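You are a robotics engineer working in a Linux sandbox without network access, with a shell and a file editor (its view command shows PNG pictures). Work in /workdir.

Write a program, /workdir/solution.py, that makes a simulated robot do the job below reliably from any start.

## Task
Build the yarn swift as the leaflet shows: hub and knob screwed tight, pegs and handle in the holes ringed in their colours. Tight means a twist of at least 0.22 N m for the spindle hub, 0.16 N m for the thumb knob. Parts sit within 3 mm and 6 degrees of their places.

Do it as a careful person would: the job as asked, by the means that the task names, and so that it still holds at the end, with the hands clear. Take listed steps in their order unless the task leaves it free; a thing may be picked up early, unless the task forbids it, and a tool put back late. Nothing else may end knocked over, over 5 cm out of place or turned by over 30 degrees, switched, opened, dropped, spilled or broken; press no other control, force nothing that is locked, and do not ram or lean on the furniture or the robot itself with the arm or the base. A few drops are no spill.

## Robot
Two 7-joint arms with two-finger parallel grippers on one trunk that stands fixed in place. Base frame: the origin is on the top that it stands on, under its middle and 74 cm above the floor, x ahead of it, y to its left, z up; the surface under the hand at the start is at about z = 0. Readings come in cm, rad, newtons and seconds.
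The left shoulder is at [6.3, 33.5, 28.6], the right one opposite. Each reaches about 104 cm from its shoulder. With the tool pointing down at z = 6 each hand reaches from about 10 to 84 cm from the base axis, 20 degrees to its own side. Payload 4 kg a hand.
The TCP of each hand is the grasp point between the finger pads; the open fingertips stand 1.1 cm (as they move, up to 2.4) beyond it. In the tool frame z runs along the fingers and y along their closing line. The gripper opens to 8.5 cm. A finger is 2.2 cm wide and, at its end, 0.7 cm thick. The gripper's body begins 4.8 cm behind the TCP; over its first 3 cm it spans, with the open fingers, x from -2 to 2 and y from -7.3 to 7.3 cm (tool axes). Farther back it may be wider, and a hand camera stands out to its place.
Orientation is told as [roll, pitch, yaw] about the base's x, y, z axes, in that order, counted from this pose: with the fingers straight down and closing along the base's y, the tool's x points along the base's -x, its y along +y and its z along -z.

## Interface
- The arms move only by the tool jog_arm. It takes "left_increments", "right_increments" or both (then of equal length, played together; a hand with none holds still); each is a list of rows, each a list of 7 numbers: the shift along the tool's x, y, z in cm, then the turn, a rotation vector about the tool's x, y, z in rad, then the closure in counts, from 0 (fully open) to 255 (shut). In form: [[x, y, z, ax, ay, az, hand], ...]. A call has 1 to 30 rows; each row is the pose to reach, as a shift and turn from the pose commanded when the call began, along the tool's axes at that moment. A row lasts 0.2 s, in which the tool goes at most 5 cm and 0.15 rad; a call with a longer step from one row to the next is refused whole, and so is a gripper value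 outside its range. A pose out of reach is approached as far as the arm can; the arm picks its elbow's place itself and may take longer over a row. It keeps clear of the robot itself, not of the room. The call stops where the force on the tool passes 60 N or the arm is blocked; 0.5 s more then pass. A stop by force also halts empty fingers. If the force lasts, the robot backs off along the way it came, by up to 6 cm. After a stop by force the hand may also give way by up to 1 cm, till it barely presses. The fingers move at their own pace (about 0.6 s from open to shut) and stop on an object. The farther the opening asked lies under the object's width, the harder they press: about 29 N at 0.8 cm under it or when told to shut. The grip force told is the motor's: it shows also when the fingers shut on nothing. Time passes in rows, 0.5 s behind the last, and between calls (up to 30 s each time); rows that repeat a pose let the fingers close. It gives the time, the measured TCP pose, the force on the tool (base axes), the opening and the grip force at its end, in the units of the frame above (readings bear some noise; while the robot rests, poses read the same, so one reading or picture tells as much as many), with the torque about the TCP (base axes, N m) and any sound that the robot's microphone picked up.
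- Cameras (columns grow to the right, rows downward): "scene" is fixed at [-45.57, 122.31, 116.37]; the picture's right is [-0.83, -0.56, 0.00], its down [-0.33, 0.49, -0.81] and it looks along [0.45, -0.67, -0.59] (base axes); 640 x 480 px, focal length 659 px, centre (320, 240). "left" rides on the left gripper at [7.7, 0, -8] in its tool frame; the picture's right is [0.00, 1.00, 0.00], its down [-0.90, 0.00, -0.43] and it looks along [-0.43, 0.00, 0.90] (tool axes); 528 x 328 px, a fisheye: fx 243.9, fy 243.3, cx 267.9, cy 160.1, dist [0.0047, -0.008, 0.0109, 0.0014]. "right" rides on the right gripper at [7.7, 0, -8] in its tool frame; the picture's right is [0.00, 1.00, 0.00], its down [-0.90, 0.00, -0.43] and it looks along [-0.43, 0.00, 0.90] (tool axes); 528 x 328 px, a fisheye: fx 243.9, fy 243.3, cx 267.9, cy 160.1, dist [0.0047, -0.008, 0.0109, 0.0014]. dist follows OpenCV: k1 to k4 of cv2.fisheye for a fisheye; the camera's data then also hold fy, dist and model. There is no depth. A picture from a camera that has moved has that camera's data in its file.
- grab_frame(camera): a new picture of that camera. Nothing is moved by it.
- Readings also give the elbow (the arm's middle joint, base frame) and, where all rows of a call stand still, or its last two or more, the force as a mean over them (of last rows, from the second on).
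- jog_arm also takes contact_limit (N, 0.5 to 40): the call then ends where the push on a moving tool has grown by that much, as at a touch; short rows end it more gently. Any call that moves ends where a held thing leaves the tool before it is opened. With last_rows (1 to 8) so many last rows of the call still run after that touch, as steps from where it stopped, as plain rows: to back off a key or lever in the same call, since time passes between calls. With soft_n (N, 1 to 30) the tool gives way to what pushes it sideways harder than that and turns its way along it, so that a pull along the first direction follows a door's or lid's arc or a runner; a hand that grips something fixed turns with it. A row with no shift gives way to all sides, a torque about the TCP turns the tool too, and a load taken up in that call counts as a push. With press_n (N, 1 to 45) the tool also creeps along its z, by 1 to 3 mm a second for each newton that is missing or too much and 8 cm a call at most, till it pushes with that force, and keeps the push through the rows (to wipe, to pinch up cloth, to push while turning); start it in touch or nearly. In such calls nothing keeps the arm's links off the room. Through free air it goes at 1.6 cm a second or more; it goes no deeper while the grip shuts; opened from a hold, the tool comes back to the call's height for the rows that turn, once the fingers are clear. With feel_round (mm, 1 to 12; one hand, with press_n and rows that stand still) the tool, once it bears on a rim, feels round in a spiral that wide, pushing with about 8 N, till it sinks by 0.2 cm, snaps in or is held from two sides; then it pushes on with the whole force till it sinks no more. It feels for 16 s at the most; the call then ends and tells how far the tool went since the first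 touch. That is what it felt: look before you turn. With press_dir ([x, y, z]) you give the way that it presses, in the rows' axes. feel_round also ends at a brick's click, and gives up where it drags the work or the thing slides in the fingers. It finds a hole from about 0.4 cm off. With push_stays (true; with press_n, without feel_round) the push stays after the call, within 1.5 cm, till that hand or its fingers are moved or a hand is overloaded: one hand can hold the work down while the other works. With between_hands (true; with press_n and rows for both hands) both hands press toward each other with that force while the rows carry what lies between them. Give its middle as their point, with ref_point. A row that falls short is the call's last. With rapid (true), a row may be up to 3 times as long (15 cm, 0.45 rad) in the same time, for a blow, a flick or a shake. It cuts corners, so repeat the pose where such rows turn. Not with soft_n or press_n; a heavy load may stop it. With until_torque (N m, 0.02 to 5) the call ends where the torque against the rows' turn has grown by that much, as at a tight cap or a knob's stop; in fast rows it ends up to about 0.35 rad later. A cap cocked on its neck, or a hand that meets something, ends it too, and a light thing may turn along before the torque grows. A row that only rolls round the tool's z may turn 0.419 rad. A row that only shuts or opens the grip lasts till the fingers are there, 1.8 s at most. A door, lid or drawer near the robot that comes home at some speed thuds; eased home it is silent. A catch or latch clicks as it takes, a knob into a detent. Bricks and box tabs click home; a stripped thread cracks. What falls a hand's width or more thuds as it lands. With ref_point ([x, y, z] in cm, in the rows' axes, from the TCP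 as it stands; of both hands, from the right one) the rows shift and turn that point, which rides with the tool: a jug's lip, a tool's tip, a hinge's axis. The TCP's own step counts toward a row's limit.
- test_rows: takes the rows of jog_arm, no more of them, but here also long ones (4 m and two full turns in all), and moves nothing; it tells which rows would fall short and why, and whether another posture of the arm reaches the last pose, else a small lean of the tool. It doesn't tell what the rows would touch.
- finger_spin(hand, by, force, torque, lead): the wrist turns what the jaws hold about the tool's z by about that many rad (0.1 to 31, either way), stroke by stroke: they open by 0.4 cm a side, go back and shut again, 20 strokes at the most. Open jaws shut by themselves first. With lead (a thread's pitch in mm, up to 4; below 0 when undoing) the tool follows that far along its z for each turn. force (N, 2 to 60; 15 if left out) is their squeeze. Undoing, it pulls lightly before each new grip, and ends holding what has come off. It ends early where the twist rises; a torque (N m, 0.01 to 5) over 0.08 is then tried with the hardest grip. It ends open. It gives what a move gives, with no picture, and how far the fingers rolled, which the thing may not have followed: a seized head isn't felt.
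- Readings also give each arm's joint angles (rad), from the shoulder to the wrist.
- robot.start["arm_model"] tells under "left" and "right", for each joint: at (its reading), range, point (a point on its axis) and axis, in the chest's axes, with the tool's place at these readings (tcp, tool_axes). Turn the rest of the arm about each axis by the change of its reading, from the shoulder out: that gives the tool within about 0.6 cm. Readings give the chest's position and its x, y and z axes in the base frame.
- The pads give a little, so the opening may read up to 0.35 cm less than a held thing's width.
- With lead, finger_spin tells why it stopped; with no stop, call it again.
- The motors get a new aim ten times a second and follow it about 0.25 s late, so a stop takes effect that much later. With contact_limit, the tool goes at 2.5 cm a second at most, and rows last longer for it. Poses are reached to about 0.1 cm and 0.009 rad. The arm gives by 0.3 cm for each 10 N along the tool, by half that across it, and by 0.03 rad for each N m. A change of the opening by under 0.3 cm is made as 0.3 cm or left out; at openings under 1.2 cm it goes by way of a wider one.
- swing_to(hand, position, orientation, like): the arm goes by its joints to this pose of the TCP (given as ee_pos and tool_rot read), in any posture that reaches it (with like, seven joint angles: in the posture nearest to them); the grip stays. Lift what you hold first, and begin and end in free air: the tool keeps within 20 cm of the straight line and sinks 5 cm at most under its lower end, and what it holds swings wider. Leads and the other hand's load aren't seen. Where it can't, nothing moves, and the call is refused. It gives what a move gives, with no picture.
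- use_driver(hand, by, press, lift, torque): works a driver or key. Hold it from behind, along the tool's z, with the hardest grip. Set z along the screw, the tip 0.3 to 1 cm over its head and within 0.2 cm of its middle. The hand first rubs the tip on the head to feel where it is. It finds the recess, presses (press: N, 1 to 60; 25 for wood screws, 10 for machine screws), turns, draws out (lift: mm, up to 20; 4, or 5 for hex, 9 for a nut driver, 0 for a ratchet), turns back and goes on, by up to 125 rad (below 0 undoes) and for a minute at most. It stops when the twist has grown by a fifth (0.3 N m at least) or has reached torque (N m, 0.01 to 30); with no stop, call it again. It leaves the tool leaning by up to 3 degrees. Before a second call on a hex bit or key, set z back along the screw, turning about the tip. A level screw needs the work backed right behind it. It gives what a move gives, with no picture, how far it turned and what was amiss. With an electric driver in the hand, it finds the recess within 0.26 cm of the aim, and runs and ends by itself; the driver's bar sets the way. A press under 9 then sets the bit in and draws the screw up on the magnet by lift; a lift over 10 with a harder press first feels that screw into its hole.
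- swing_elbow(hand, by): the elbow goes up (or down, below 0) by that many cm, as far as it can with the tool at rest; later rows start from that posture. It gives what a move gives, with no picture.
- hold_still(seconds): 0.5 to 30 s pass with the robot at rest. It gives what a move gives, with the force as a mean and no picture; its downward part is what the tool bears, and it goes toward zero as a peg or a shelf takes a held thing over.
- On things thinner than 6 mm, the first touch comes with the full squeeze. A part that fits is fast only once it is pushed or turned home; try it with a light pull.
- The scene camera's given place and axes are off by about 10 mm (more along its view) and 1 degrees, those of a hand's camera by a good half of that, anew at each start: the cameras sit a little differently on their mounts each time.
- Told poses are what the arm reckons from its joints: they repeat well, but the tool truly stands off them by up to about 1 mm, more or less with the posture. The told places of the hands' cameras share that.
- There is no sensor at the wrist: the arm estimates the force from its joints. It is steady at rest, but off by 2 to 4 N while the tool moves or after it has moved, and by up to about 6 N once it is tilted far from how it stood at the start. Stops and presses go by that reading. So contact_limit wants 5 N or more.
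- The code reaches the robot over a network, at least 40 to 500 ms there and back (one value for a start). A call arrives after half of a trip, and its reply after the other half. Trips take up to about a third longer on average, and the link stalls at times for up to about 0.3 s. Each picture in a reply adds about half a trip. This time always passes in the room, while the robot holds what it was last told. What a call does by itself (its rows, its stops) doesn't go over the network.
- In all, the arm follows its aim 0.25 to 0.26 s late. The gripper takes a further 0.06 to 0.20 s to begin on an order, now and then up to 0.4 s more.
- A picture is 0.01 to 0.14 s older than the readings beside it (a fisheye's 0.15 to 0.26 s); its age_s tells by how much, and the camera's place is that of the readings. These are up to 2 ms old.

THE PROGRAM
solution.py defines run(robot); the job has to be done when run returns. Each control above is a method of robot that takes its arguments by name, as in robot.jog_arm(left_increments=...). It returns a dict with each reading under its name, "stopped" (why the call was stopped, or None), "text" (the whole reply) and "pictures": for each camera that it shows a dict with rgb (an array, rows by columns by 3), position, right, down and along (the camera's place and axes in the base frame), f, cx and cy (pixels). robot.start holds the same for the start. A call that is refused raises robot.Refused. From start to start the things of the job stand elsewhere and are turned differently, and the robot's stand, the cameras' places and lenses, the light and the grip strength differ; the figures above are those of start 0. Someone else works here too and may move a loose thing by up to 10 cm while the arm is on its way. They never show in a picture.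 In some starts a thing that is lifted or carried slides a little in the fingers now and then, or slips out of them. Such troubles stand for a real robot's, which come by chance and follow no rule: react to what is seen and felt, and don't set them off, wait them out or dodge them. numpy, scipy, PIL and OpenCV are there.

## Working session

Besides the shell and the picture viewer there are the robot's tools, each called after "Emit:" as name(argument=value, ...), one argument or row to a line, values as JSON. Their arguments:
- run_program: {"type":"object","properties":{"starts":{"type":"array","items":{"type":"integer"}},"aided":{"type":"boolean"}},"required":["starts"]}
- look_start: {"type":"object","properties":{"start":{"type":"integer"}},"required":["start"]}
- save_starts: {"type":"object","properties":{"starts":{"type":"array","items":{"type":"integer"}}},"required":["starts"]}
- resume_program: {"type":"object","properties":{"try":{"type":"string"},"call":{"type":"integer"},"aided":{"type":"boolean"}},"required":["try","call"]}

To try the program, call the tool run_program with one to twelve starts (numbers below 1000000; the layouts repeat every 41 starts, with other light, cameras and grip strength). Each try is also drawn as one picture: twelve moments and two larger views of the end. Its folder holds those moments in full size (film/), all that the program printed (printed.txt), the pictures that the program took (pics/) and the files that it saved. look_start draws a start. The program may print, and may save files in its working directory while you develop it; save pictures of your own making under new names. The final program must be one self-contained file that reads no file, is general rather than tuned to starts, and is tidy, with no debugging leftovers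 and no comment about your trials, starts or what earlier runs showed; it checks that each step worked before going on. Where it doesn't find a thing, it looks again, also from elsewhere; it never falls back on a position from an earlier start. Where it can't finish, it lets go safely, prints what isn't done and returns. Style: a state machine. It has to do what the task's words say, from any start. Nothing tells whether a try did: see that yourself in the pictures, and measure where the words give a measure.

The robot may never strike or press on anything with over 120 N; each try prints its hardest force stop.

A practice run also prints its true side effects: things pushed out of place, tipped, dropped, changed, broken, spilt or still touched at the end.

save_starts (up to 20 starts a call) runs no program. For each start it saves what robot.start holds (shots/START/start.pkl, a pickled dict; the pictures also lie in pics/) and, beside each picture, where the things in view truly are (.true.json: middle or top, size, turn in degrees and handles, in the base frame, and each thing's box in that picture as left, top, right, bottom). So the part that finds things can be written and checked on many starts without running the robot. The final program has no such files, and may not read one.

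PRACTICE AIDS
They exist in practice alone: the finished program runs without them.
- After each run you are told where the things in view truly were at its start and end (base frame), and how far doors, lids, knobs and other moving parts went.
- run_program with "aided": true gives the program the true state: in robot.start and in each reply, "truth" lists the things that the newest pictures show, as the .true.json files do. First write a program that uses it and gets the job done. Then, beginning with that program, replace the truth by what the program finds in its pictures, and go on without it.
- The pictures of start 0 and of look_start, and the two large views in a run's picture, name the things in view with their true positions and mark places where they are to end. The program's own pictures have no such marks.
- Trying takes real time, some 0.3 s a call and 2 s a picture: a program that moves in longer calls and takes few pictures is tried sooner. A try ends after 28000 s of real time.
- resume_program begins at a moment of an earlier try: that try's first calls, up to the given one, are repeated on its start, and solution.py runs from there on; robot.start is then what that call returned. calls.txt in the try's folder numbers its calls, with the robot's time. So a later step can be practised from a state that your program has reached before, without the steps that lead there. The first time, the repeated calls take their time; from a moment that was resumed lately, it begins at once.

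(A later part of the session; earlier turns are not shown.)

```bash
cd /workdir; cat src/d_find.py; cat dev/dv.py dev/t3.py dev/mont.py
```

```text
# ---------------------------------------------------------------- finding things

TABLE_HALF = np.array([42.5, 62.5])
ON_TABLE = (3, 3, 0, 0, 0, 0.3)
MOUNT_SPREAD = (0.6, 0.6, 0.6, 0.012, 0.012, 0.012)


def fit(parts, views, others, spread=ON_TABLE, reaches=(1.0, 0.4, 0.15), frame=None):
    """Move the parts, as one body, onto their outlines; returns the share of the outline that is matched."""
    def outlines_at(reach):
        return [Outline(view, part, [other for other in [*parts, *others] if other is not part], reach) for view in views for part in parts]

    others = [other for other in others if other not in parts]
    outlines = adjust(outlines_at, [(parts, pose(parts[0].middle) if frame is None else frame, spread)], reaches)
    return sum(outline.matched() for outline in outlines) / max(20, sum(outline.expected for outline in outlines))


def calibrate(parts, views, others, reaches):
    """Correct the mounts of the cameras together with the places of the parts that they see."""
    def outlines_at(reach):
        return [Outline(view, part, [other for other in [*parts, *others] if other is not part], reach) for view in views for part in parts]

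    others = [other for other in others if other not in parts]
    hands = {view.hand.side: view.hand for view in views}.values()
    groups = [([part], pose(part.middle), ON_TABLE) for part in parts] + [([hand], None, MOUNT_SPREAD) for hand in hands]
    return adjust(outlines_at, groups, reaches)


def likeness(part, views, others):
    """How well the pictures bear out the part at its pose, from 0 to 1, and how much of it is in sight, in views."""
    hits, counts, whole = np.zeros(3), np.zeros(3), 1e-9
    bodies = [part.body] + [other.body for other in others if other is not part]
    for view in views:
        eye = apply(inverse(part.pose), view.eye)
        inner, outer = [], []
        for solid in part.shape.solids:
            size = solid.radius / norm(solid.centre - eye)
            points, outward = solid.outline(eye, min(size / 2, 0.02))
            if size > 0.006:
                inner += [points + (solid.centre - points) * 0.6 - 0.15 * outward * (solid.radius > 2)]
                outer += [points + outward * np.maximum(0.5, 0.015 * norm(points - eye))[:, None]] * (not solid.is_mark)
        if not outer:
            continue
        inner, outer = (apply(part.pose, np.vstack(points)) for points in (inner, outer))
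        points = np.vstack([inner, outer])
        pixels = view.project(points)[None]
        labels, brightness = view.labels_at(pixels)[0], sample(view.tints, pixels)[0, :, 2]
        _, colours, solids = view.meets(points, bodies)
        is_inner = np.arange(len(points)) < len(inner)
        own = np.isin(solids, [id(solid) for solid in part.shape.solids]) & is_inner
        seen = (labels != HIDDEN) & (colours != HIDDEN)
        body = seen & own & (colours == part.shape.colour)
        if part.shape.colour == BROWN:
            body &= labels != GREEN
        if not body.any():
            continue
        around, detail = seen & ~is_inner & (colours != part.shape.colour), seen & own & (colours != part.shape.colour)
        shows_detail = np.where(colours == DARK, brightness < np.median(brightness[body]) - 0.25, labels == np.where(colours == STEEL, GREY, colours))
        weight = body.sum() ** -0.5 / norm(part.middle - view.eye) ** 2
        same = labels == part.shape.colour
        hits += weight * np.array([(body & same).sum(), (around & ~same).sum(), (detail & shows_detail).sum()])
        counts += weight * np.array([body.sum(), around.sum(), detail.sum()])
        whole += (seen & own).sum() / len(inner)
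    body, around, detail = np.where(counts > 0, hits / np.maximum(counts, 1e-12), (0, 1, 0.5))
    return body * around * (0.7 + 0.3 * detail), whole


def stances(shape):
    """The ways in which a shape can rest on the table, the usual ones first; what is long lies along x."""
    if shape.is_turned:
        turns = [(0, 0, 0), (0, np.pi / 2, 0)] + [(np.pi, 0, 0)] * (shape.colour == TEAL)
    else:
        turns = [(0, 0, 0)] + [(np.pi / 2, 0, 0), (np.pi, 0, 0)] * (shape is not SHAPES["peg block"])
    poses = [pose(-turn(t) @ shape.middle, turn(t)) for t in turns]
    return [shifted(T, -UP * apply(T, shape.corners)[:, 2].min()) for T in poses]


class TableMap:
    """A grid over the table on which the pictures are laid, seen from above."""

    def __init__(self, low=(-20, -95), high=(95, 95), cell=0.5):
        self.cell = cell
        x, y = np.meshgrid(*(np.arange(a, b, cell) for a, b in zip(low, high)), indexing="ij")
        self.points = np.dstack([x, y, 0 * x])

    def tally(self, views, height, colours, hidden_by=()):
        """For each cell at that height: the weights of the views that show one of the colours there, and of all that see it."""
        points = self.points + UP * height
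        showing, seeing = np.zeros((2, *points.shape[:2]), np.float32)
        for view in views:
            labels = np.where(view.unhidden(hidden_by), view.labels, HIDDEN).astype(np.uint8) if hidden_by else view.labels
            labels = sample(labels, view.project(points), cv2.INTER_NEAREST, HIDDEN)
            weight = (np.abs(view.eye[2] - height) / norm(points - view.eye)) ** 2
            showing += weight * np.isin(labels, colours)
            seeing += weight * (labels != HIDDEN)
        return showing, seeing

    def match(self, evidence, patches, yaws, count, apart):
        """The best places (score, x, y, yaw) for a pattern of weighted rectangles (weight, x range, y range)."""
        size = int(max(np.hypot(np.abs(x).max(), np.abs(y).max()) for _, x, y in patches) / self.cell) + 1
        offsets = np.dstack(np.mgrid[-size:size + 1, -size:size + 1]) * self.cell
        best, best_yaw = np.full(evidence.shape, -np.inf), np.zeros(evidence.shape)
        for yaw in yaws:
            u, v = offsets @ heading(yaw)[:2], offsets @ heading(yaw + np.pi / 2)[:2]
            masks = [(weight, (x[0] <= u) & (u <= x[1]) & (y[0] <= v) & (v <= y[1])) for weight, x, y in patches]
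            kernel = sum(weight * mask / max(1, mask.sum()) for weight, mask in masks)
            score = cv2.filter2D(evidence, -1, kernel.astype(np.float32), borderType=cv2.BORDER_CONSTANT)
            best_yaw[score > best] = yaw
            best = np.maximum(best, score)
        places = []
        for _ in range(count):
            cell = np.unravel_index(best.argmax(), best.shape)
            places.append((best[cell], *self.points[cell][:2], best_yaw[cell]))
            away = (self.points - self.points[cell]) @ turn(UP * best_yaw[cell])
            best[norm(away[..., :2] / apart) < 1] = -np.inf
        return places


def proposals(part, views, others, grid, stance):
    """Poses in that stance at which the pictures show a patch of the part's colour and size."""
    shape = part.shape
    corners = apply(stance, np.vstack([solid.corners for solid in shape.bulk if solid.colour == shape.colour]))
    low, high = corners.min(0), corners.max(0)
    half, middle = (high - low)[:2] / 2, (high + low) / 2
    is_round = shape.is_turned and abs(stance[2, 2]) > 0.9
    showing, seeing = grid.tally(views, middle[2], [shape.colour] + [GREEN] * (shape.colour == BROWN), [other.body for other in others])
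    evidence = showing / (seeing + 0.05)
    patches = [(weight, (-x, x), (-y, y)) for weight, (x, y) in ((1.6, half * (0.85 if is_round else 1)), (-1.6, half + 1.2))]
    yaws = [0.0] if is_round else np.arange(0, np.pi, min(0.4, 1.2 / half.max()))
    places = grid.match(evidence, patches, yaws, 5, np.maximum(2.5, half))
    flips = [0] if is_round else [0, np.pi / 2, np.pi, -np.pi / 2] if half.max() < 2 else [0, np.pi]
    return [flat_pose(x, y, 0, yaw + flip) @ shifted(stance, -middle * (1, 1, 0))
            for score, x, y, yaw in places if score > max(0.1, 0.4 * places[0][0]) for flip in flips]


def find(part, views, others, grid, allowed=lambda part: True, good=0.8, least=0.5):
    """Search the views for the part, lying in any stance; its pose is left at None if it isn't seen."""
    others = [other for other in others if other is not part]
    best = (least, None)
    for stance in stances(part.shape):
        ranked = []
        for part.pose in proposals(part, views, others, grid, stance):
            if allowed(part):
                ranked.append((likeness(part, views, others)[0], part.pose))
        for _, part.pose in sorted(ranked, key=lambda entry: -entry[0])[:3]:
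            near = [other for other in others if norm(other.middle - part.middle) < 10 + (other.shape.size.max() + part.shape.size.max()) / 2]
            matched = fit([part], views, near, reaches=(1.0, 0.4))
            score, sight = likeness(part, views, near)
            score = (2 * score + min(matched, score + 0.2)) / 3
            if DEBUG: print('   ',part.name,stance[2,2].round(),part.middle,np.degrees(part.yaw).round(),round(score,2),round(matched,2),round(sight,1))
            if score > best[0] and sight > 0.3:
                best = (score, part.pose)
        if best[0] > good:
            break
        best = (best[0] + 0.02, best[1])
    part.pose = best[1]
    return best[0] if part.pose is not None else 0.0
DEBUG=False

def find_table(views):
    """The pose of the table top, its x pointing at the wall behind it."""
    grid = TableMap((-50, -110), (110, 110), 1.0)
    showing, seeing = grid.tally(views, 0, [BLUE])
    patches = [(weight, (-x, x), (-y, y)) for weight, (x, y) in ((1, TABLE_HALF), (-1, TABLE_HALF + 8))]
    _, x, y, yaw = grid.match((showing - 0.4 * seeing) / (seeing + 0.05), patches, deg(np.arange(-75, 76, 1.5)), 1, 1)[0]
    return flat_pose(x, y, 0, yaw)


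def find_leaflet(views, ahead):
    """The leaflet's pose: where a piece as wide as it is cut out of the table top, its front towards the robot."""
    grid = TableMap((25, -70), (95, 70))
    showing, seeing = grid.tally(views, 0, [BLUE])
    blue = np.minimum(2 * showing / (seeing + 0.02), 1)
    patches = [(-2, (-9.65, -7), (-21, 21)), (-1, (-9.65, 0), (-21, -18)), (-1, (-9.65, 0), (18, 21)), (-1, (-9.65, 5), (-21, 21)),
               (1, (-12.5, -9.65), (-21, 21)), (0.5, (-9.65, -3), (21, 24)), (0.5, (-9.65, -3), (-24, -21))]
    score, x, y, yaw = grid.match(blue, patches, ahead + deg(np.arange(-40, 41, 1.5)), 1, 1)[0]
    return flat_pose(x, y, 0, yaw) if score > 0.6 else None

import sys,glob,pickle,json,time
sys.path.insert(0,'/workdir/dev')
from mont import mont,load
import numpy as np
np.set_printoptions(precision=3,suppress=True,linewidth=200)
def src(*names):
    g={'__name__':'sol'}
    for f in sorted(glob.glob('/workdir/src/*.py')):
        if f.split('/')[-1][0] in names[0]: exec(compile(open(f).read(),f,'exec'),g)
    return g
def truths(o):
    T={}
    for p in o:
        for t in p['truth'] or []: T[(t['name'],tuple(t['centre']))]=t
    return list(T.values())
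def tpose(S,t):
    n=t['name'].replace('yarn swift leaflet','leaflet'); sh=S['SHAPES'][n]
    yaw=np.radians(t['yaw'])+(np.pi/2 if n in('leaflet','peg block') else 0)
    R=S['turn']([0,0,yaw])
    if t['tilt']>45: R=R@S['turn']([0,np.pi/2,0])
    c=np.array(t['centre'],float)
    T=S['pose'](c-R@sh.middle,R)
    T[2,3]+=t['foot_top_z'][0]-S['apply'](T,sh.corners)[:,2].min()
    return n,T
class FH: pass
def views_of(S,o,tint_from=None):
    H={}
    for h in('left','right'):
        ps=[p for p in o if p['hand']==h]
        if not ps: continue
        f=FH(); f.side=h; f.correction=np.eye(4); M=[]
        for p in ps:
            st=p['st']; tool=S['pose'](st[h+'_ee_pos'],S['Rotation'].from_euler('xyz',st[h+'_tool_rot']).as_matrix()@S['TOOL_DOWN'])
            M.append(S['inverse'](tool)@S['camera_pose'](p))
        M=np.array(M); f.told_mount=S['pose'](M[:,:3,3].mean(0),S['Rotation'].from_matrix(M[:,:3,:3]).mean().as_matrix()); H[h]=f
    V=[]
    for p in o:
        f=H[p['hand']]; f.opening=p['st'][p['hand']+'_width']; V.append(S['View'](p,f))
    for h,f in H.items(): f.table_tint=S['table_tint']([v for v in V if v.hand is f])
    for v in V: v.label()
    return V,H
COL=np.array([(90,130,220),(110,60,30),(240,170,100),(255,240,0),(0,170,0),(0,200,200),(255,0,0),(230,230,230),(0,0,0),(170,255,170),(255,0,255),(120,0,120),(0,0,0)],np.uint8)
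import cv2
def overlay(v,outs,k=2):
    im=cv2.resize(v.rgb.astype(np.uint8),None,fx=k,fy=k,interpolation=cv2.INTER_CUBIC)
    for o in outs:
        if o.view is not v or not len(o.points): continue
        P=v.project(o.points@o.part.pose[:3,:3].T+o.part.pose[:3,3])
        for q,c in((o.found,(0,255,0)),(P,(255,0,255))):
            for a in ((q+.5)*k).astype(int):
                if 0<=a[0]<im.shape[1] and 0<=a[1]<im.shape[0]: im[a[1],a[0]]=c
    return im
from dv import *
S=src('abcd'); globals().update({k:v for k,v in S.items() if not k.startswith('__')})
S['DEBUG']=len(sys.argv)>1
def err(p,T):
    c=[(norm(Part(n,P).middle-p.middle),Part(n,P)) for n,P in T if n==p.name]; e,q=min(c,key=lambda a:a[0])
    a=np.degrees(wrap(azimuth(p.pose[:,2])-azimuth(q.pose[:,2]))) if not q.upright else 0 if p.shape.is_turned else np.degrees(wrap(p.yaw-q.yaw,np.pi if 'upper' not in p.name else 2*np.pi))
    return f"{e:.2f}"+(f"/{a:.0f}" if abs(a)>1 else '')+('' if p.upright==q.upright else ' STANCE')
for d in sorted(glob.glob('/workdir/runs/017*')):
    if len(sys.argv)>1 and d.split('start')[1] not in sys.argv[1:]: continue
    o=load(d); T=[tpose(S,t) for t in truths(o)]; t0=time.time()
    V,H=views_of(S,o); V=V[2:]
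    tb,half=find_table(V),TABLE_HALF; lf=Part('leaflet',find_leaflet(V,azimuth(tb[:,0])))
    s=f"{d.split('start')[1]:>2} far{(tb[:3,3]@tb[:3,0]+half[0]):.1f} {np.degrees(azimuth(tb[:,0])):.0f} {half.round()} lf {err(lf,T)} |"
    known=[Part('arm base',flat_pose(6,33)),Part('arm base',flat_pose(6,-33)),Part('trunk',np.eye(4)),lf]; grid=TableMap()
    on=lambda p: (np.abs(apply(inverse(tb),p.middle)[:2])<half+1).all()
    for group,reach in((['upper arm','lower arm'],(1.5,.8,.4)),(['upper arm','lower arm','peg block','studded foot bar','cross foot bar'],(.6,.3)),(['spindle hub','thumb knob','winding handle','bearing ring','bearing ring'],None)):
        if len(group)==5 and 'upper' in group[0]: known=known[:4]; s=s[:s.index('|')]
        for n in group:
            p=Part(n); sc=find(p,V,known,grid,on,good=.3 if len(group)==2 else .8,least=.3)
            if p.pose is not None: known.append(p)
            s+=f" {n[:4]} {sc:.2f}"
        if reach: calibrate([p for p in known[4:]],V,known,reach)
    print(s,f"{time.time()-t0:.1f}s"); print('     ',' '.join(f"{p.name[:4]} {err(p,T)}" for p in known[4:]))
import pickle,sys,glob,numpy as np,cv2
from PIL import Image
def last(k=1): return sorted(glob.glob('/workdir/runs/*'))[-k]
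def load(d=None): return pickle.load(open((d or last())+'/out.pkl','rb'))
def mont(ims,cols=3,scale=1.,name='/workdir/dev/a.png',labels=None):
    a=[np.ascontiguousarray(cv2.resize(np.ascontiguousarray(i),None,fx=scale,fy=scale,interpolation=cv2.INTER_CUBIC)) for i in ims]
    H=max(i.shape[0] for i in a);W=max(i.shape[1] for i in a)
    a=[np.pad(i,((0,H-i.shape[0]),(0,W-i.shape[1]),(0,0))) for i in a]
    if labels:
        for i,l in zip(a,labels): cv2.putText(i,str(l),(4,14),0,0.5,(255,0,255),1)
    while len(a)%cols: a.append(a[0]*0)
    Image.fromarray(np.vstack([np.hstack(a[i:i+cols]) for i in range(0,len(a),cols)])).save(name)
if __name__=='__main__':
    o=load(); idx=[int(k) for k in sys.argv[3:]] or range(len(o))
    mont([o[k]['rgb'] for k in idx],int(sys.argv[1]),float(sys.argv[2]),labels=[f"{k} {o[k].get('tag','')}" for k in idx])
```

```bash
cd /workdir; cat dev/xlib.py dev/s1.py; cat dev/last.sh; ls runs/017_start2 runs/014_start0; ls shots | head -50
```

```text
import numpy as np, pickle, time
_log=open('log.txt','w')
def print(*a):
    _log.write(' '.join(str(k) for k in a)+'\n'); _log.flush()
from scipy.spatial.transform import Rotation as Rot
R0=np.diag([-1.,1,-1])
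np.set_printoptions(precision=3,suppress=True,linewidth=200)
def Rz(a): return Rot.from_rotvec([0,0,a]).as_matrix()
def Ry(a): return Rot.from_rotvec([0,a,0]).as_matrix()
def Rx(a): return Rot.from_rotvec([a,0,0]).as_matrix()
def TR(yaw,pitch=0,roll=0): return Rz(np.radians(yaw))@Ry(np.radians(pitch))@Rx(np.radians(roll))@R0
class X:
    def __init__(s,robot):
        s.r=robot; s.st=dict(robot.start); s.g={'left':0,'right':0}; s.out=[]; s.truth={}
        s.upd(robot.start)
    def upd(s,r):
        s.st.update(r)
        if r.get('truth'):
            s.truth=r['truth']
        return r
    def pose(s,h):
        return np.array(s.st[h+'_ee_pos']),Rot.from_euler('xyz',s.st[h+'_tool_rot']).as_matrix()@R0
    def show(s,h,tag=''):
        st=s.st
        print(f"{tag} t={st['time_s']} {h} p={st[h+'_ee_pos']} r={st[h+'_tool_rot']} F={st[h+'_ft_force']} T={st[h+'_torque']} w={st[h+'_width']} gf={st[h+'_gripper_force']} q7={st[h+'_joint angles'][6]}")
        extra=[l for l in st['text'].split('\n') if not l.startswith(('time_s','left_','right_','chest','left joints','right joints'))]
        if extra: print('     ',[e.split('; the commanded')[0].replace('the force on the tool changed by as much as was asked','contact') for e in extra])
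    def rows(s,h,p,R=None,step=4.,astep=0.13,hold=0):
        p0,Rc=s.pose(h)
        if R is None: R=Rc
        d=Rc.T@(np.array(p,float)-p0); w=Rot.from_matrix(Rc.T@R).as_rotvec()
        n=max(1,int(np.ceil(max(np.linalg.norm(d)/step,np.linalg.norm(w)/astep))))
        return [list(map(float,np.r_[d*min(1,k/n),w*min(1,k/n)]))+[s.g[h]] for k in range(1,n+1+hold)]
    def jog(s,h,rows,**kw):
        return s.upd(s.r.jog_arm(**{h+'_increments':rows},**kw))
    def move(s,h,p,R=None,step=4.,hold=0,**kw):
        while True:
            rows=s.rows(h,p,R,step,hold=hold)
            r=s.jog(h,rows[:30],**kw)
            if len(rows)<=30 or r['stopped']: break
        if r['stopped'] and not kw: s.show(h,'STOPPED')
        return r
    def grip(s,h,c,n=1):
        s.g[h]=int(c)
        return s.jog(h,[[0,0,0,0,0,0,int(c)]]*n)
    def swing(s,h,p,R,like=None):
        kw={} if like is None else {'like':list(like)}
        try:
            return s.upd(s.r.swing_to(hand=h,position=list(map(float,p)),orientation=list(map(float,Rot.from_matrix(R@R0).as_euler('xyz'))),**kw))
        except s.r.Refused as e:
            print('refused',p,e)
    def pic(s,h,tag=''):
        r=s.r.grab_frame(camera=h); s.truth=r.get('truth')
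        p=dict(r['pictures'][h]); p['tag']=tag; p['truth']=s.truth; p['st']={k:v for k,v in s.st.items() if k not in('pictures','arm_model')}; p['hand']=h
        s.out.append(p); return p
    def save(s): pickle.dump(s.out,open('out.pkl','wb'))
    def find(s,name): return [t for t in s.truth if t['name']==name]
def cnt(w): return int(np.clip(round(255-w*255/8.6),0,255))
def dirv(d): return np.array([np.cos(np.radians(d)),np.sin(np.radians(d)),0])
UP=np.array([0,0,1.])
def tr(x,h,names):
    x.pic(h)
    for t in x.truth:
        if any(n in t['name'] for n in names): print('   T',t['name'],t['centre'],t['yaw'],t['tilt'],t['foot_top_z'],{k:v for k,v in t.items() if k not in('name','centre','yaw','tilt','foot_top_z','size')})
def roll(x,h,a,step=.4,**kw):
    n=int(np.ceil(abs(a)/step))
    return x.jog(h,[[0,0,0,0,0,a*k/n,x.g[h]] for k in range(1,n+1)],**kw)
def turn_to(x,h,yaw):
    p,R=x.pose(h); q=x.st[h+'_joint angles']
    cur=np.arctan2(-R[1,0],-R[0,0]); az=np.arctan2(p[1]-(33 if h=='left' else -33),p[0]-6)
    a=(cur-az)%(2*np.pi); b=(np.radians(yaw)-az)%(2*np.pi)
    if abs(a-b)>.01: roll(x,h,a-b)
def put(x,h,p,zend,names,press=6):
    x.move(h,p,hold=2); tr(x,h,names)
    x.move(h,[p[0],p[1],zend-.4],step=.3,contact_limit=5); x.show(h,'down')
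    if x.pose(h)[0][2]>zend+.25:
        x.jog(h,[[0,0,0,0,0,0,255]]*5,press_n=press,feel_round=3); x.show(h,'feel')
    tr(x,h,names)
import pickle,time
def run(robot):
    x=X(robot); t0=time.time()
    for h in ('left','right'):
        p=dict(robot.start['pictures'][h]); p['hand']=h; p['tag']='start'; p['truth']=robot.start.get('truth'); p['st']={k:v for k,v in robot.start.items() if k not in('pictures','arm_model')}; x.out.append(p)
    def both(tg):
      for _ in range(3):
        rows={}
        n=0; plan={}
        for h,(pos,yaw) in tg.items():
            p,R=x.pose(h); by=33 if h=='left' else -33
            az0=np.arctan2(p[1]-by,p[0]-6); az1=np.arctan2(pos[1]-by,pos[0]-6)
            tw=np.pi-np.sign(by)*x.st[h+'_joint angles'][6]
            cur=np.arctan2(-R[1,0],-R[0,0]); a=az0+tw+(cur-az0-tw+np.pi)%(2*np.pi)-np.pi; b=az1+(np.radians(yaw)-az1)%(2*np.pi)
            plan[h]=(p,R,np.array(pos,float),a,b); n=max(n,int(np.ceil(max(abs(a-b)/.14,np.linalg.norm(p-pos)/3))))
        for h,(p,R,pos,a,b) in plan.items():
            rr=[]
            for k in list(range(1,n+1))+[n]:
                t=k/n; q=p+(pos-p)*t; q[2]=p[2]+(pos[2]-p[2])*min(1,t*1.4)
                rr.append(list(map(float,np.r_[R.T@(q-p),Rot.from_matrix(R.T@TR(np.degrees(a+(b-a)*t))).as_rotvec()]))+[0])
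            rows[h+'_increments']=rr[:30]
        r=x.upd(robot.jog_arm(**rows)); x.show('left'); x.show('right')
        if n<30: break
    cur=[x.st[h+'_joint angles'][6] for h in ('left','right')]
    L=[70,160,250] if cur[0]>0 else [250,160,70]; Rr=[110,200,290] if cur[1]<0 else [290,200,110]
    for a,b in zip(L,Rr):
        both({'left':((36,21,44),a),'right':((36,-21,44),b)})
        x.pic('left',f'survey {a}'); x.pic('right',f'survey {b}')
    print('real',t0,time.time()-t0)
    x.save()
#!/bin/bash
d=$(ls -d /workdir/runs/* | tail -1); echo $d; cut -c1-${1:-260} $d/printed.txt $d/log.txt; tail -1 $d/calls.txt
runs/014_start0:
calls.txt
film
film.png
log.txt
out.pkl
pics
printed.txt
solution.py

runs/017_start2:
calls.txt
film
film.png
log.txt
out.pkl
pics
printed.txt
solution.py
0
1
10
11
12
13
14
15
16
17
18
19
2
20
21
22
23
24
25
26
27
28
29
3
4
5
6
7
8
9
```

View /workdir/start0/pics/000_scene.png

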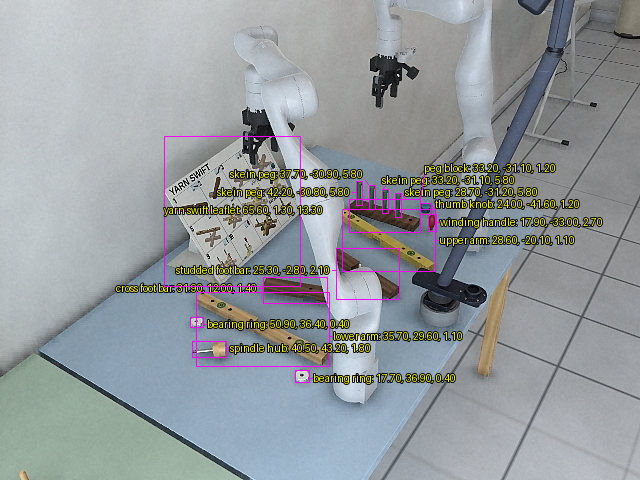

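View /workdir/dev/lay0.png

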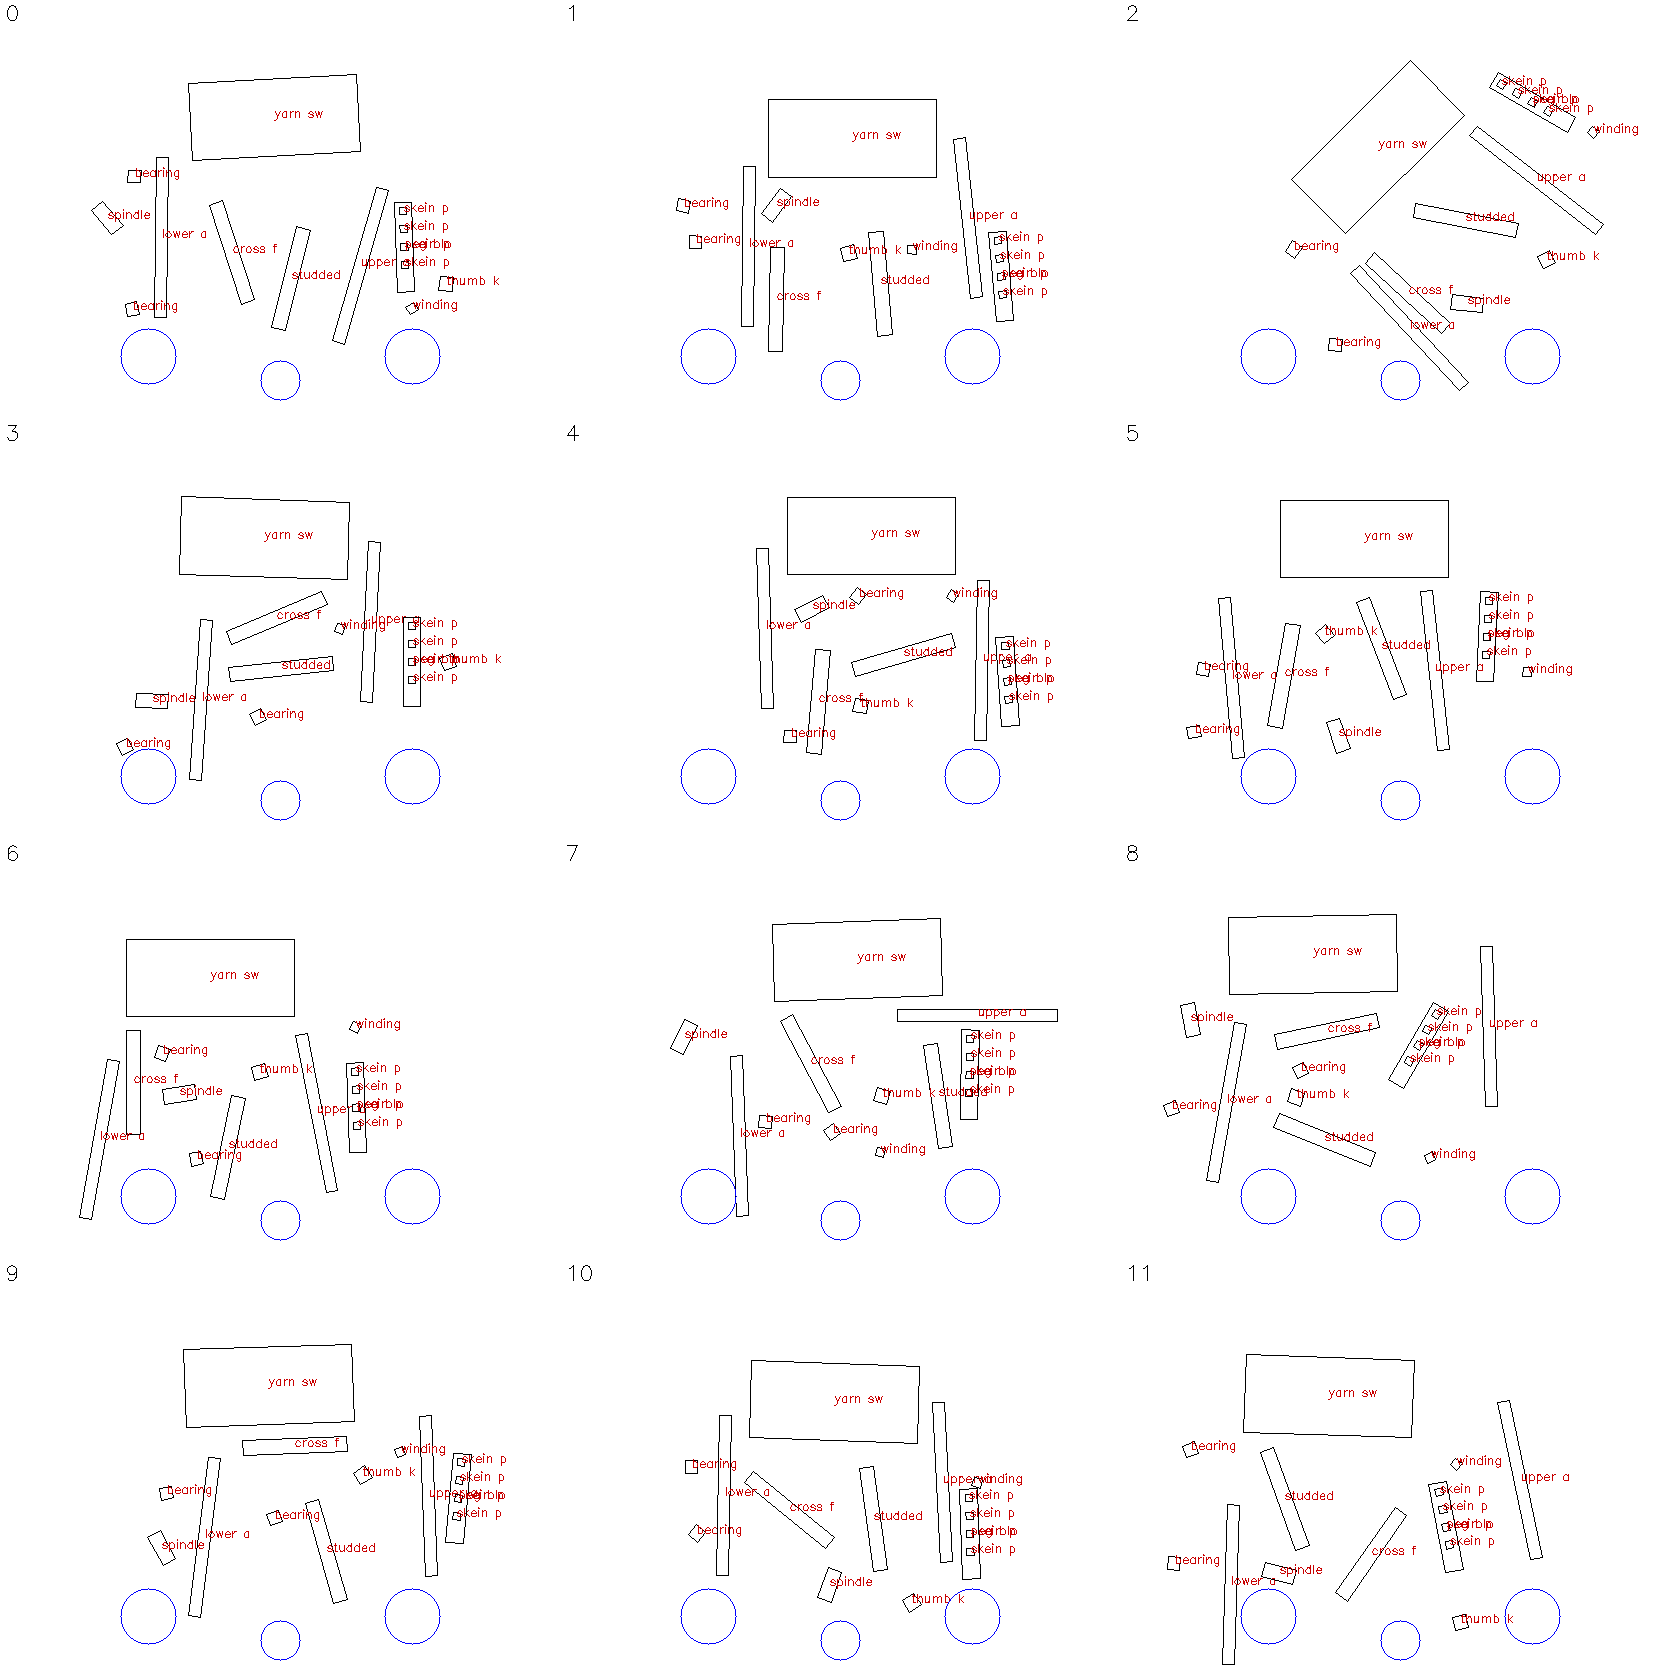

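```bash
cd /workdir; for f in e6 e7 e9 e10; do echo "## $f"; cat dev/$f.py; done | cut -c1-220
```

```text
## e6
def run(robot):
    x=X(robot); h='left'; x.g[h]=cnt(5.3)
    for k in range(3):
        r=x.upd(robot.finger_spin(hand=h,by=31,lead=1.25,force=15,torque=0.3)); x.show(h); tr(x,h,['hub','foot'])
        print({k:v for k,v in r.items() if not k.startswith(('left','right','chest','text','truth'))})
    x.save()
## e7
def roll(x,h,a,step=.4,**kw):
    n=int(np.ceil(abs(a)/step))
    return x.jog(h,[[0,0,0,0,0,a*k/n,x.g[h]] for k in range(1,n+1)],**kw)
def run(robot):
    x=X(robot); h='left'; x.g[h]=cnt(5.3)
    for s in range(3):
        p,R=x.pose(h); x.move(h,[32.9,-1.4,6.5]); roll(x,h,-2.7-x.st['left_joint angles'][6]); x.show(h,'back')
        x.grip(h,255); x.show(h,'grip')
        x.jog(h,[[0,0,0,0,0,0,255]]*6,press_n=15); x.show(h,'press')
        if s==0:
            roll(x,h,5.4,step=.3,press_n=15,until_torque=0.15); x.show(h,'roll'); tr(x,h,['hub','stud'])
        if s==1:
            roll(x,h,5.4,step=.3,press_n=15,until_torque=0.15); x.show(h,'roll'); tr(x,h,['hub','stud'])
        if s==2:
            for k in range(22):
                roll(x,h,.1,step=.05,press_n=15); x.show(h,'roll')
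                if k%3==0: tr(x,h,['hub','stud'])
        x.grip(h,cnt(5.3)); x.show(h,'open')
    tr(x,h,['hub','stud'])
    x.save()
## e9
def ring(x,h,b,yaw,C,zend):
    for k in range(3):
        x.grip(h,cnt(5)); x.move(h,b+UP*12,TR(yaw)); x.move(h,b+UP*2.45,hold=1); x.grip(h,255); x.show(h,'grip')
        x.move(h,b+UP*16); x.pic(h)
        r=x.move(h,C+UP*16,TR(120),step=2)
        if not r['stopped']: break
        x.move(h,x.pose(h)[0]+UP*10); tr(x,h,['ring']); 
        b=np.array(min([t['centre'] for t in x.find('bearing ring') if t['centre'][2]<2],key=lambda c:np.hypot(*(np.array(c[:2])-x.pose(h)[0][:2]))))*[1,1,0]
    put(x,h,C+UP*13.6,zend,['ring']); x.grip(h,cnt(5)); x.move(h,C+UP*18); tr(x,h,['ring'])
def run(robot):
    x=X(robot); h='left'; x.g[h]=cnt(5.3); C=np.array([33,-1.5,0]); Y=-28
    x.move(h,C+UP*18); turn_to(x,h,150)
    x.move(h,[45,25,18],TR(120)); ring(x,h,np.array([50.9,36.4,0]),90,C,8.2)
    c=np.array([35.7,29.6,0]); g=c-3.5*dirv(-1)
    x.move(h,g+UP*18,TR(179)); x.move(h,g+UP*2.7,hold=1); x.grip(h,255); x.show(h,'grip'); x.move(h,g+UP*17)
    g=C-3.5*dirv(Y); x.move(h,g+UP*17,TR(Y+180)); put(x,h,g+UP*13.9,9.2,['lower']); x.grip(h,cnt(5)); x.move(h,g+UP*20); tr(x,h,['lower'])
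    Y=x.find('lower arm')[0]['yaw']
    x.move(h,[35,35,25],TR(150))
    h='right'
    x.move(h,[35,-35,25],TR(90)); c=np.array([28.6,-20.1,0]); g=c-3.5*dirv(-16)
    x.grip(h,cnt(5)); x.move(h,g+UP*18,TR(164)); x.move(h,g+UP*2.7,hold=1); x.grip(h,255); x.show(h,'grip'); x.move(h,g+UP*17)
    u=(Y+90+180)%180-180
    g=C-3.5*dirv(u); x.move(h,g+UP*17,TR(u+180)); put(x,h,g+UP*13.9,9.2,['upper','lower']); x.grip(h,cnt(5)); x.move(h,g+UP*20); tr(x,h,['upper','lower'])
    x.move(h,[35,-40,25],TR(120))
    h='left'
    b=np.array([17.7,36.9,0]); R=TR(150)
    # near the arm's own foot: lean the tool toward the base
    R=Rot.from_rotvec(np.cross(UP,dirv(18))*np.radians(27)).as_matrix()@TR(198)
    x.move(h,[30,38,20],R); x.move(h,b+UP*12,R); x.show(h); x.pic(h); x.grip(h,cnt(5)); 
    g=b+UP*0.55-R[:,2]*2.35+dirv(18)*0.6
    x.move(h,g+UP*1,R); x.show(h); x.move(h,g-UP*.3,R,step=.2,contact_limit=5); x.show(h); x.move(h,x.pose(h)[0]+UP*.1); x.pic(h); x.grip(h,255); x.show(h,'grip')
    x.move(h,g+UP*4); tr(x,h,['ring']); x.move(h,g+UP*4+[18,0,0],step=2);tr(x,h,['ring']); x.move(h,g+UP*1+[18,0,0]); x.move(h,g-UP*.4+[18,0,0],step=.2,contact_limit=5); x.grip(h,cnt(5)); x.move(h,g+UP*10+[18,0,0]); tr(x
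    b=np.array([t['centre'] for t in x.find('bearing ring') if t['centre'][2]<2][0])*[1,1,0]
    ring(x,h,b,150,C,11.2)
    x.move(h,[35,40,25],TR(150))
    h='right'; b=np.array([24,-41.6,0]); x.move(h,[34,-45,18],TR(174)); x.grip(h,cnt(5.5))
    R=TR(174,-14); g=b+UP*0.6-R[:,2]*2.35
    x.move(h,g+UP*10,R); x.pic(h); x.move(h,g,R,hold=1); x.show(h); x.grip(h,255); x.show(h,'grip'); x.move(h,g+UP*3); x.move(h,g+UP*3+[8,-6,0]);  x.move(h,g-UP*.3+[8,-6,0],step=.2,contact_limit=5); x.grip(h,cnt(5.5)); x
    t=x.find('thumb knob')[0]; b=np.array(t['centre'])*[1,1,0]
    x.move(h,b+UP*12,TR(t['yaw']+90)); x.move(h,b+UP*2.7,hold=1); x.pic(h); x.grip(h,255); x.show(h,'grip'); x.move(h,b+UP*17); x.move(h,C+UP*17,step=2)
    x.move(h,C+UP*13.9,hold=2); tr(x,h,['knob']); x.move(h,C+UP*11.5,step=.2,contact_limit=5); x.show(h); tr(x,h,['knob'])
    x.save()
## e10
def run(robot):
    x=X(robot); h='right'; x.g[h]=255
    x.jog(h,[[0,0,0,0,0,0,255]]*5,press_n=8,feel_round=2); x.show(h,'feel'); tr(x,h,['knob'])
    for s in range(12):
        a=np.pi if s==0 else 1.5*np.pi
        r=roll(x,h,a,step=.3,press_n=8,until_torque=0.15); x.show(h,'roll'); tr(x,h,['knob','stud'])
        if r['stopped']: break
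        x.grip(h,cnt(5)); roll(x,h,-1.5*np.pi); x.grip(h,255); x.show(h,'grip')
    x.save()
```

```bash
cd /workdir; for r in 009 010 013; do echo "## $r"; cut -c1-330 runs/${r}_start0/log.txt | head -42; done
```

```text
## 009
 t=313.8 left p=[32.93, -1.45, 6.7] r=[-0.004, -0.007, -1.428] F=[-0.7, 0.6, -0.2] T=[-0.17, -0.16, -0.06] w=5.33 gf=0.0 q7=2.8
      ['fingers rolled: 12.566', 'strokes: 5']
   T studded foot bar [32.9, -1.4, 2.1] -29.0 0 [0.0, 4.1] {}
   T cross foot bar [32.9, -1.4, 1.4] -118.0 0 [0.0, 2.7] {}
   T spindle hub [32.9, -1.4, 6.8] 174.0 0 [2.8, 10.8] {}
{'stopped': None, 'time_s': 313.8, 'fingers rolled': 12.566, 'strokes': 5, 'pictures': {}}
 t=374.4 left p=[32.8, -1.2, 6.54] r=[0.0, 0.004, -1.422] F=[-0.6, 0.7, -0.4] T=[-0.21, -0.15, -0.1] w=5.33 gf=0.1 q7=2.784
      ['fingers rolled: 12.566', 'strokes: 5']
   T studded foot bar [32.9, -1.3, 2.1] -48.0 0 [0.0, 4.1] {}
   T cross foot bar [32.9, -1.3, 1.4] -137.0 0 [0.0, 2.7] {}
   T spindle hub [32.9, -1.3, 6.7] 177.0 0 [2.7, 10.7] {}
{'stopped': None, 'time_s': 374.4, 'fingers rolled': 12.566, 'strokes': 5, 'pictures': {}}
 t=442.6 left p=[32.93, -1.11, 6.59] r=[0.0, 0.0, 0.733] F=[-0.1, 1.2, -0.8] T=[-0.2, -0.09, -0.08] w=5.25 gf=0.1 q7=0.997
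      ['fingers rolled: 7.261', 'strokes: 7']
   T studded foot bar [32.7, -1.3, 2.1] -170.0 0 [0.0, 4.1] {}
   T cross foot bar [32.7, -1.3, 1.4] 102.0 0 [0.0, 2.7] {}
   T spindle hub [32.7, -1.3, 6.7] 54.0 0 [2.7, 10.7] {}
{'stopped': None, 'time_s': 442.6, 'fingers rolled': 7.261, 'strokes': 7, 'pictures': {}}
## 010
back t=320.3 left p=[32.88, -1.46, 6.5] r=[0.002, -0.001, -2.211] F=[-0.2, 1.6, -0.2] T=[-0.25, -0.08, -0.03] w=5.33 gf=0.1 q7=-0.939
grip t=322.3 left p=[32.87, -1.43, 6.48] r=[0.0, -0.001, -2.211] F=[-0.2, 1.2, 0.4] T=[-0.2, -0.11, 0.0] w=3.56 gf=29.2 q7=-0.939
press t=324.4 left p=[32.88, -1.44, 6.48] r=[0.0, -0.003, -2.211] F=[-3.4, 4.1, 16.2] T=[-0.08, -0.03, -0.04] w=3.56 gf=29.0 q7=-0.939
roll t=335.9 left p=[32.99, -1.48, 6.39] r=[-0.002, -0.005, -1.079] F=[-0.5, 0.8, -0.6] T=[0.04, -0.12, 0.06] w=3.56 gf=29.0 q7=2.964
      ['stopped in row 19 (left hand): the torque grew by the amount asked']
   T studded foot bar [32.9, -1.4, 2.1] -28.0 0 [0.0, 4.1] {}
   T spindle hub [32.9, -1.4, 6.7] -121.0 0 [2.7, 10.7] {}
open t=338.0 left p=[33.0, -1.48, 6.39] r=[-0.002, -0.005, -1.079] F=[-0.3, 0.5, -0.7] T=[0.02, -0.15, 0.04] w=5.28 gf=0.1 q7=2.964
back t=344.6 left p=[32.86, -1.43, 6.49] r=[0.002, -0.007, -1.71] F=[-0.1, 0.9, -0.3] T=[-0.25, -0.13, -0.01] w=5.28 gf=0.1 q7=-1.382
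grip t=346.6 left p=[32.87, -1.39, 6.48] r=[0.004, -0.007, -1.714] F=[0.1, 1.2, -0.5] T=[-0.26, -0.27, -0.04] w=3.59 gf=28.3 q7=-1.379
press t=348.7 left p=[32.89, -1.4, 6.47] r=[0.002, -0.009, -1.714] F=[-3.9, 3.9, 15.2] T=[-0.17, -0.23, -0.03] w=3.59 gf=29.1 q7=-1.379
roll t=350.5 left p=[32.93, -1.42, 6.46] r=[0.004, -0.009, -2.152] F=[-2.2, 1.9, 0.4] T=[-0.19, -0.3, -0.04] w=3.59 gf=28.7 q7=-0.993
      ['stopped in row 3 (left hand): the torque grew by the amount asked']
   T studded foot bar [32.9, -1.4, 2.1] -27.0 0 [0.0, 4.1] {}
   T spindle hub [32.9, -1.4, 6.7] -146.0 0 [2.7, 10.7] {}
open t=352.4 left p=[32.99, -1.44, 6.48] r=[0.004, -0.009, -2.152] F=[-1.9, 1.1, 1.1] T=[-0.17, -0.45, 0.0] w=5.28 gf=0.1 q7=-0.993
back t=356.1 left p=[32.85, -1.38, 6.45] r=[-0.005, -0.005, -0.444] F=[0.8, 0.8, -1.5] T=[-0.15, 0.03, 0.02] w=5.28 gf=0.3 q7=-2.536
grip t=358.1 left p=[32.85, -1.4, 6.5] r=[-0.007, -0.005, -0.445] F=[0.6, 0.8, 0.2] T=[-0.01, 0.02, -0.01] w=3.56 gf=29.0 q7=-2.534
press t=360.2 left p=[32.86, -1.41, 6.5] r=[-0.007, -0.005, -0.445] F=[-2.8, 3.0, 15.6] T=[0.11, 0.06, -0.01] w=3.56 gf=28.6 q7=-2.534
roll t=361.6 left p=[32.87, -1.4, 6.5] r=[-0.007, -0.005, -0.54] F=[-2.2, 3.4, 12.8] T=[-0.01, 0.06, 0.09] w=3.56 gf=29.0 q7=-2.445
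   T studded foot bar [32.9, -1.4, 2.1] -27.0 0 [0.0, 4.1] {}
   T spindle hub [32.9, -1.4, 6.7] -151.0 0 [2.7, 10.7] {}
roll t=363.5 left p=[32.88, -1.4, 6.5] r=[-0.007, -0.005, -0.635] F=[-2.0, 4.6, 15.6] T=[-0.1, 0.05, 0.06] w=3.56 gf=29.1 q7=-2.354
roll t=364.8 left p=[32.89, -1.4, 6.5] r=[-0.009, -0.005, -0.735] F=[-3.6, 4.1, 15.2] T=[-0.16, -0.03, 0.33] w=3.56 gf=28.9 q7=-2.26
roll t=366.1 left p=[32.95, -1.47, 6.42] r=[-0.012, -0.009, -0.838] F=[-2.6, 2.5, 13.2] T=[-0.04, 0.01, 0.09] w=3.59 gf=29.1 q7=-2.157
   T studded foot bar [32.9, -1.5, 2.1] -27.0 0 [0.0, 4.1] {}
   T spindle hub [32.9, -1.5, 6.7] -164.0 0 [2.7, 10.7] {}
roll t=368.0 left p=[33.02, -1.54, 6.32] r=[-0.007, -0.013, -0.939] F=[-0.4, 1.0, 13.5] T=[-0.07, -0.02, 0.1] w=3.59 gf=29.2 q7=-2.066
roll t=369.4 left p=[32.98, -1.53, 6.14] r=[-0.005, -0.014, -1.038] F=[-1.0, 0.4, 11.0] T=[-0.15, -0.15, 0.27] w=3.56 gf=28.7 q7=-1.972
roll t=370.7 left p=[32.99, -1.54, 6.01] r=[-0.004, -0.015, -1.134] F=[0.4, 0.3, 11.4] T=[-0.2, -0.06, 0.47] w=3.56 gf=28.8 q7=-1.878
   T studded foot bar [32.9, -1.5, 2.1] -27.0 0 [0.0, 4.1] {}
   T spindle hub [32.9, -1.5, 6.7] -165.0 0 [2.7, 10.7] {}
roll t=372.7 left p=[32.99, -1.56, 5.85] r=[-0.004, -0.016, -1.234] F=[-1.4, -0.2, 13.3] T=[-0.12, -0.04, 0.51] w=3.59 gf=28.4 q7=-1.784
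roll t=374.1 left p=[32.99, -1.55, 5.84] r=[-0.005, -0.012, -1.326] F=[-2.0, 0.3, 16.4] T=[-0.04, -0.24, 0.56] w=3.59 gf=29.3 q7=-1.702
roll t=375.4 left p=[32.98, -1.58, 5.84] r=[-0.004, -0.019, -1.435] F=[-2.0, 0.0, 15.3] T=[-0.18, -0.1, 0.39] w=3.59 gf=28.7 q7=-1.595
   T studded foot bar [32.9, -1.5, 2.1] -27.0 0 [0.0, 4.1] {}
   T spindle hub [32.9, -1.5, 6.7] -168.0 0 [2.7, 10.7] {}
roll t=377.3 left p=[32.97, -1.58, 5.84] r=[0.0, -0.019, -1.532] F=[-0.8, -0.8, 14.4] T=[-0.02, 0.03, 0.43] w=3.56 gf=28.7 q7=-1.504
roll t=378.6 left p=[32.96, -1.58, 5.84] r=[-0.002, -0.017, -1.627] F=[-1.7, -0.4, 15.9] T=[-0.05, -0.22, 0.29] w=3.56 gf=28.3 q7=-1.421
roll t=379.9 left p=[32.94, -1.58, 5.83] r=[0.002, -0.018, -1.725] F=[-2.9, 0.1, 16.6] T=[-0.08, -0.26, 0.45] w=3.56 gf=29.0 q7=-1.33
   T studded foot bar [32.9, -1.4, 2.1] -27.0 0 [0.0, 4.1] {}
   T spindle hub [32.9, -1.4, 6.7] -171.0 0 [2.7, 10.7] {}
## 013
feel t=612.1 right p=[32.96, -1.45, 11.31] r=[0.002, -0.007, 3.023] F=[2.1, -2.5, 8.5] T=[-0.23, -0.13, -0.16] w=3.41 gf=28.8 q7=-0.756
      ['the right tool went since the first touch: [-0.09, 0.01, -0.09]']
   T thumb knob [33.1, -1.5, 9.8] 83.0 1 [8.6, 11.0] {}
roll t=614.7 right p=[32.66, -1.06, 11.34] r=[0.004, -0.007, 2.459] F=[0.1, -1.0, 0.5] T=[-0.02, -0.11, -0.14] w=3.41 gf=28.6 q7=-1.229
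      ['stopped in row 3 (right hand): the torque grew by the amount asked']
   T studded foot bar [35.0, -0.5, 2.1] -29.0 0 [0.0, 4.1] {}
   T thumb knob [32.7, -1.1, 9.8] 51.0 0 [8.7, 11.0] {}
```

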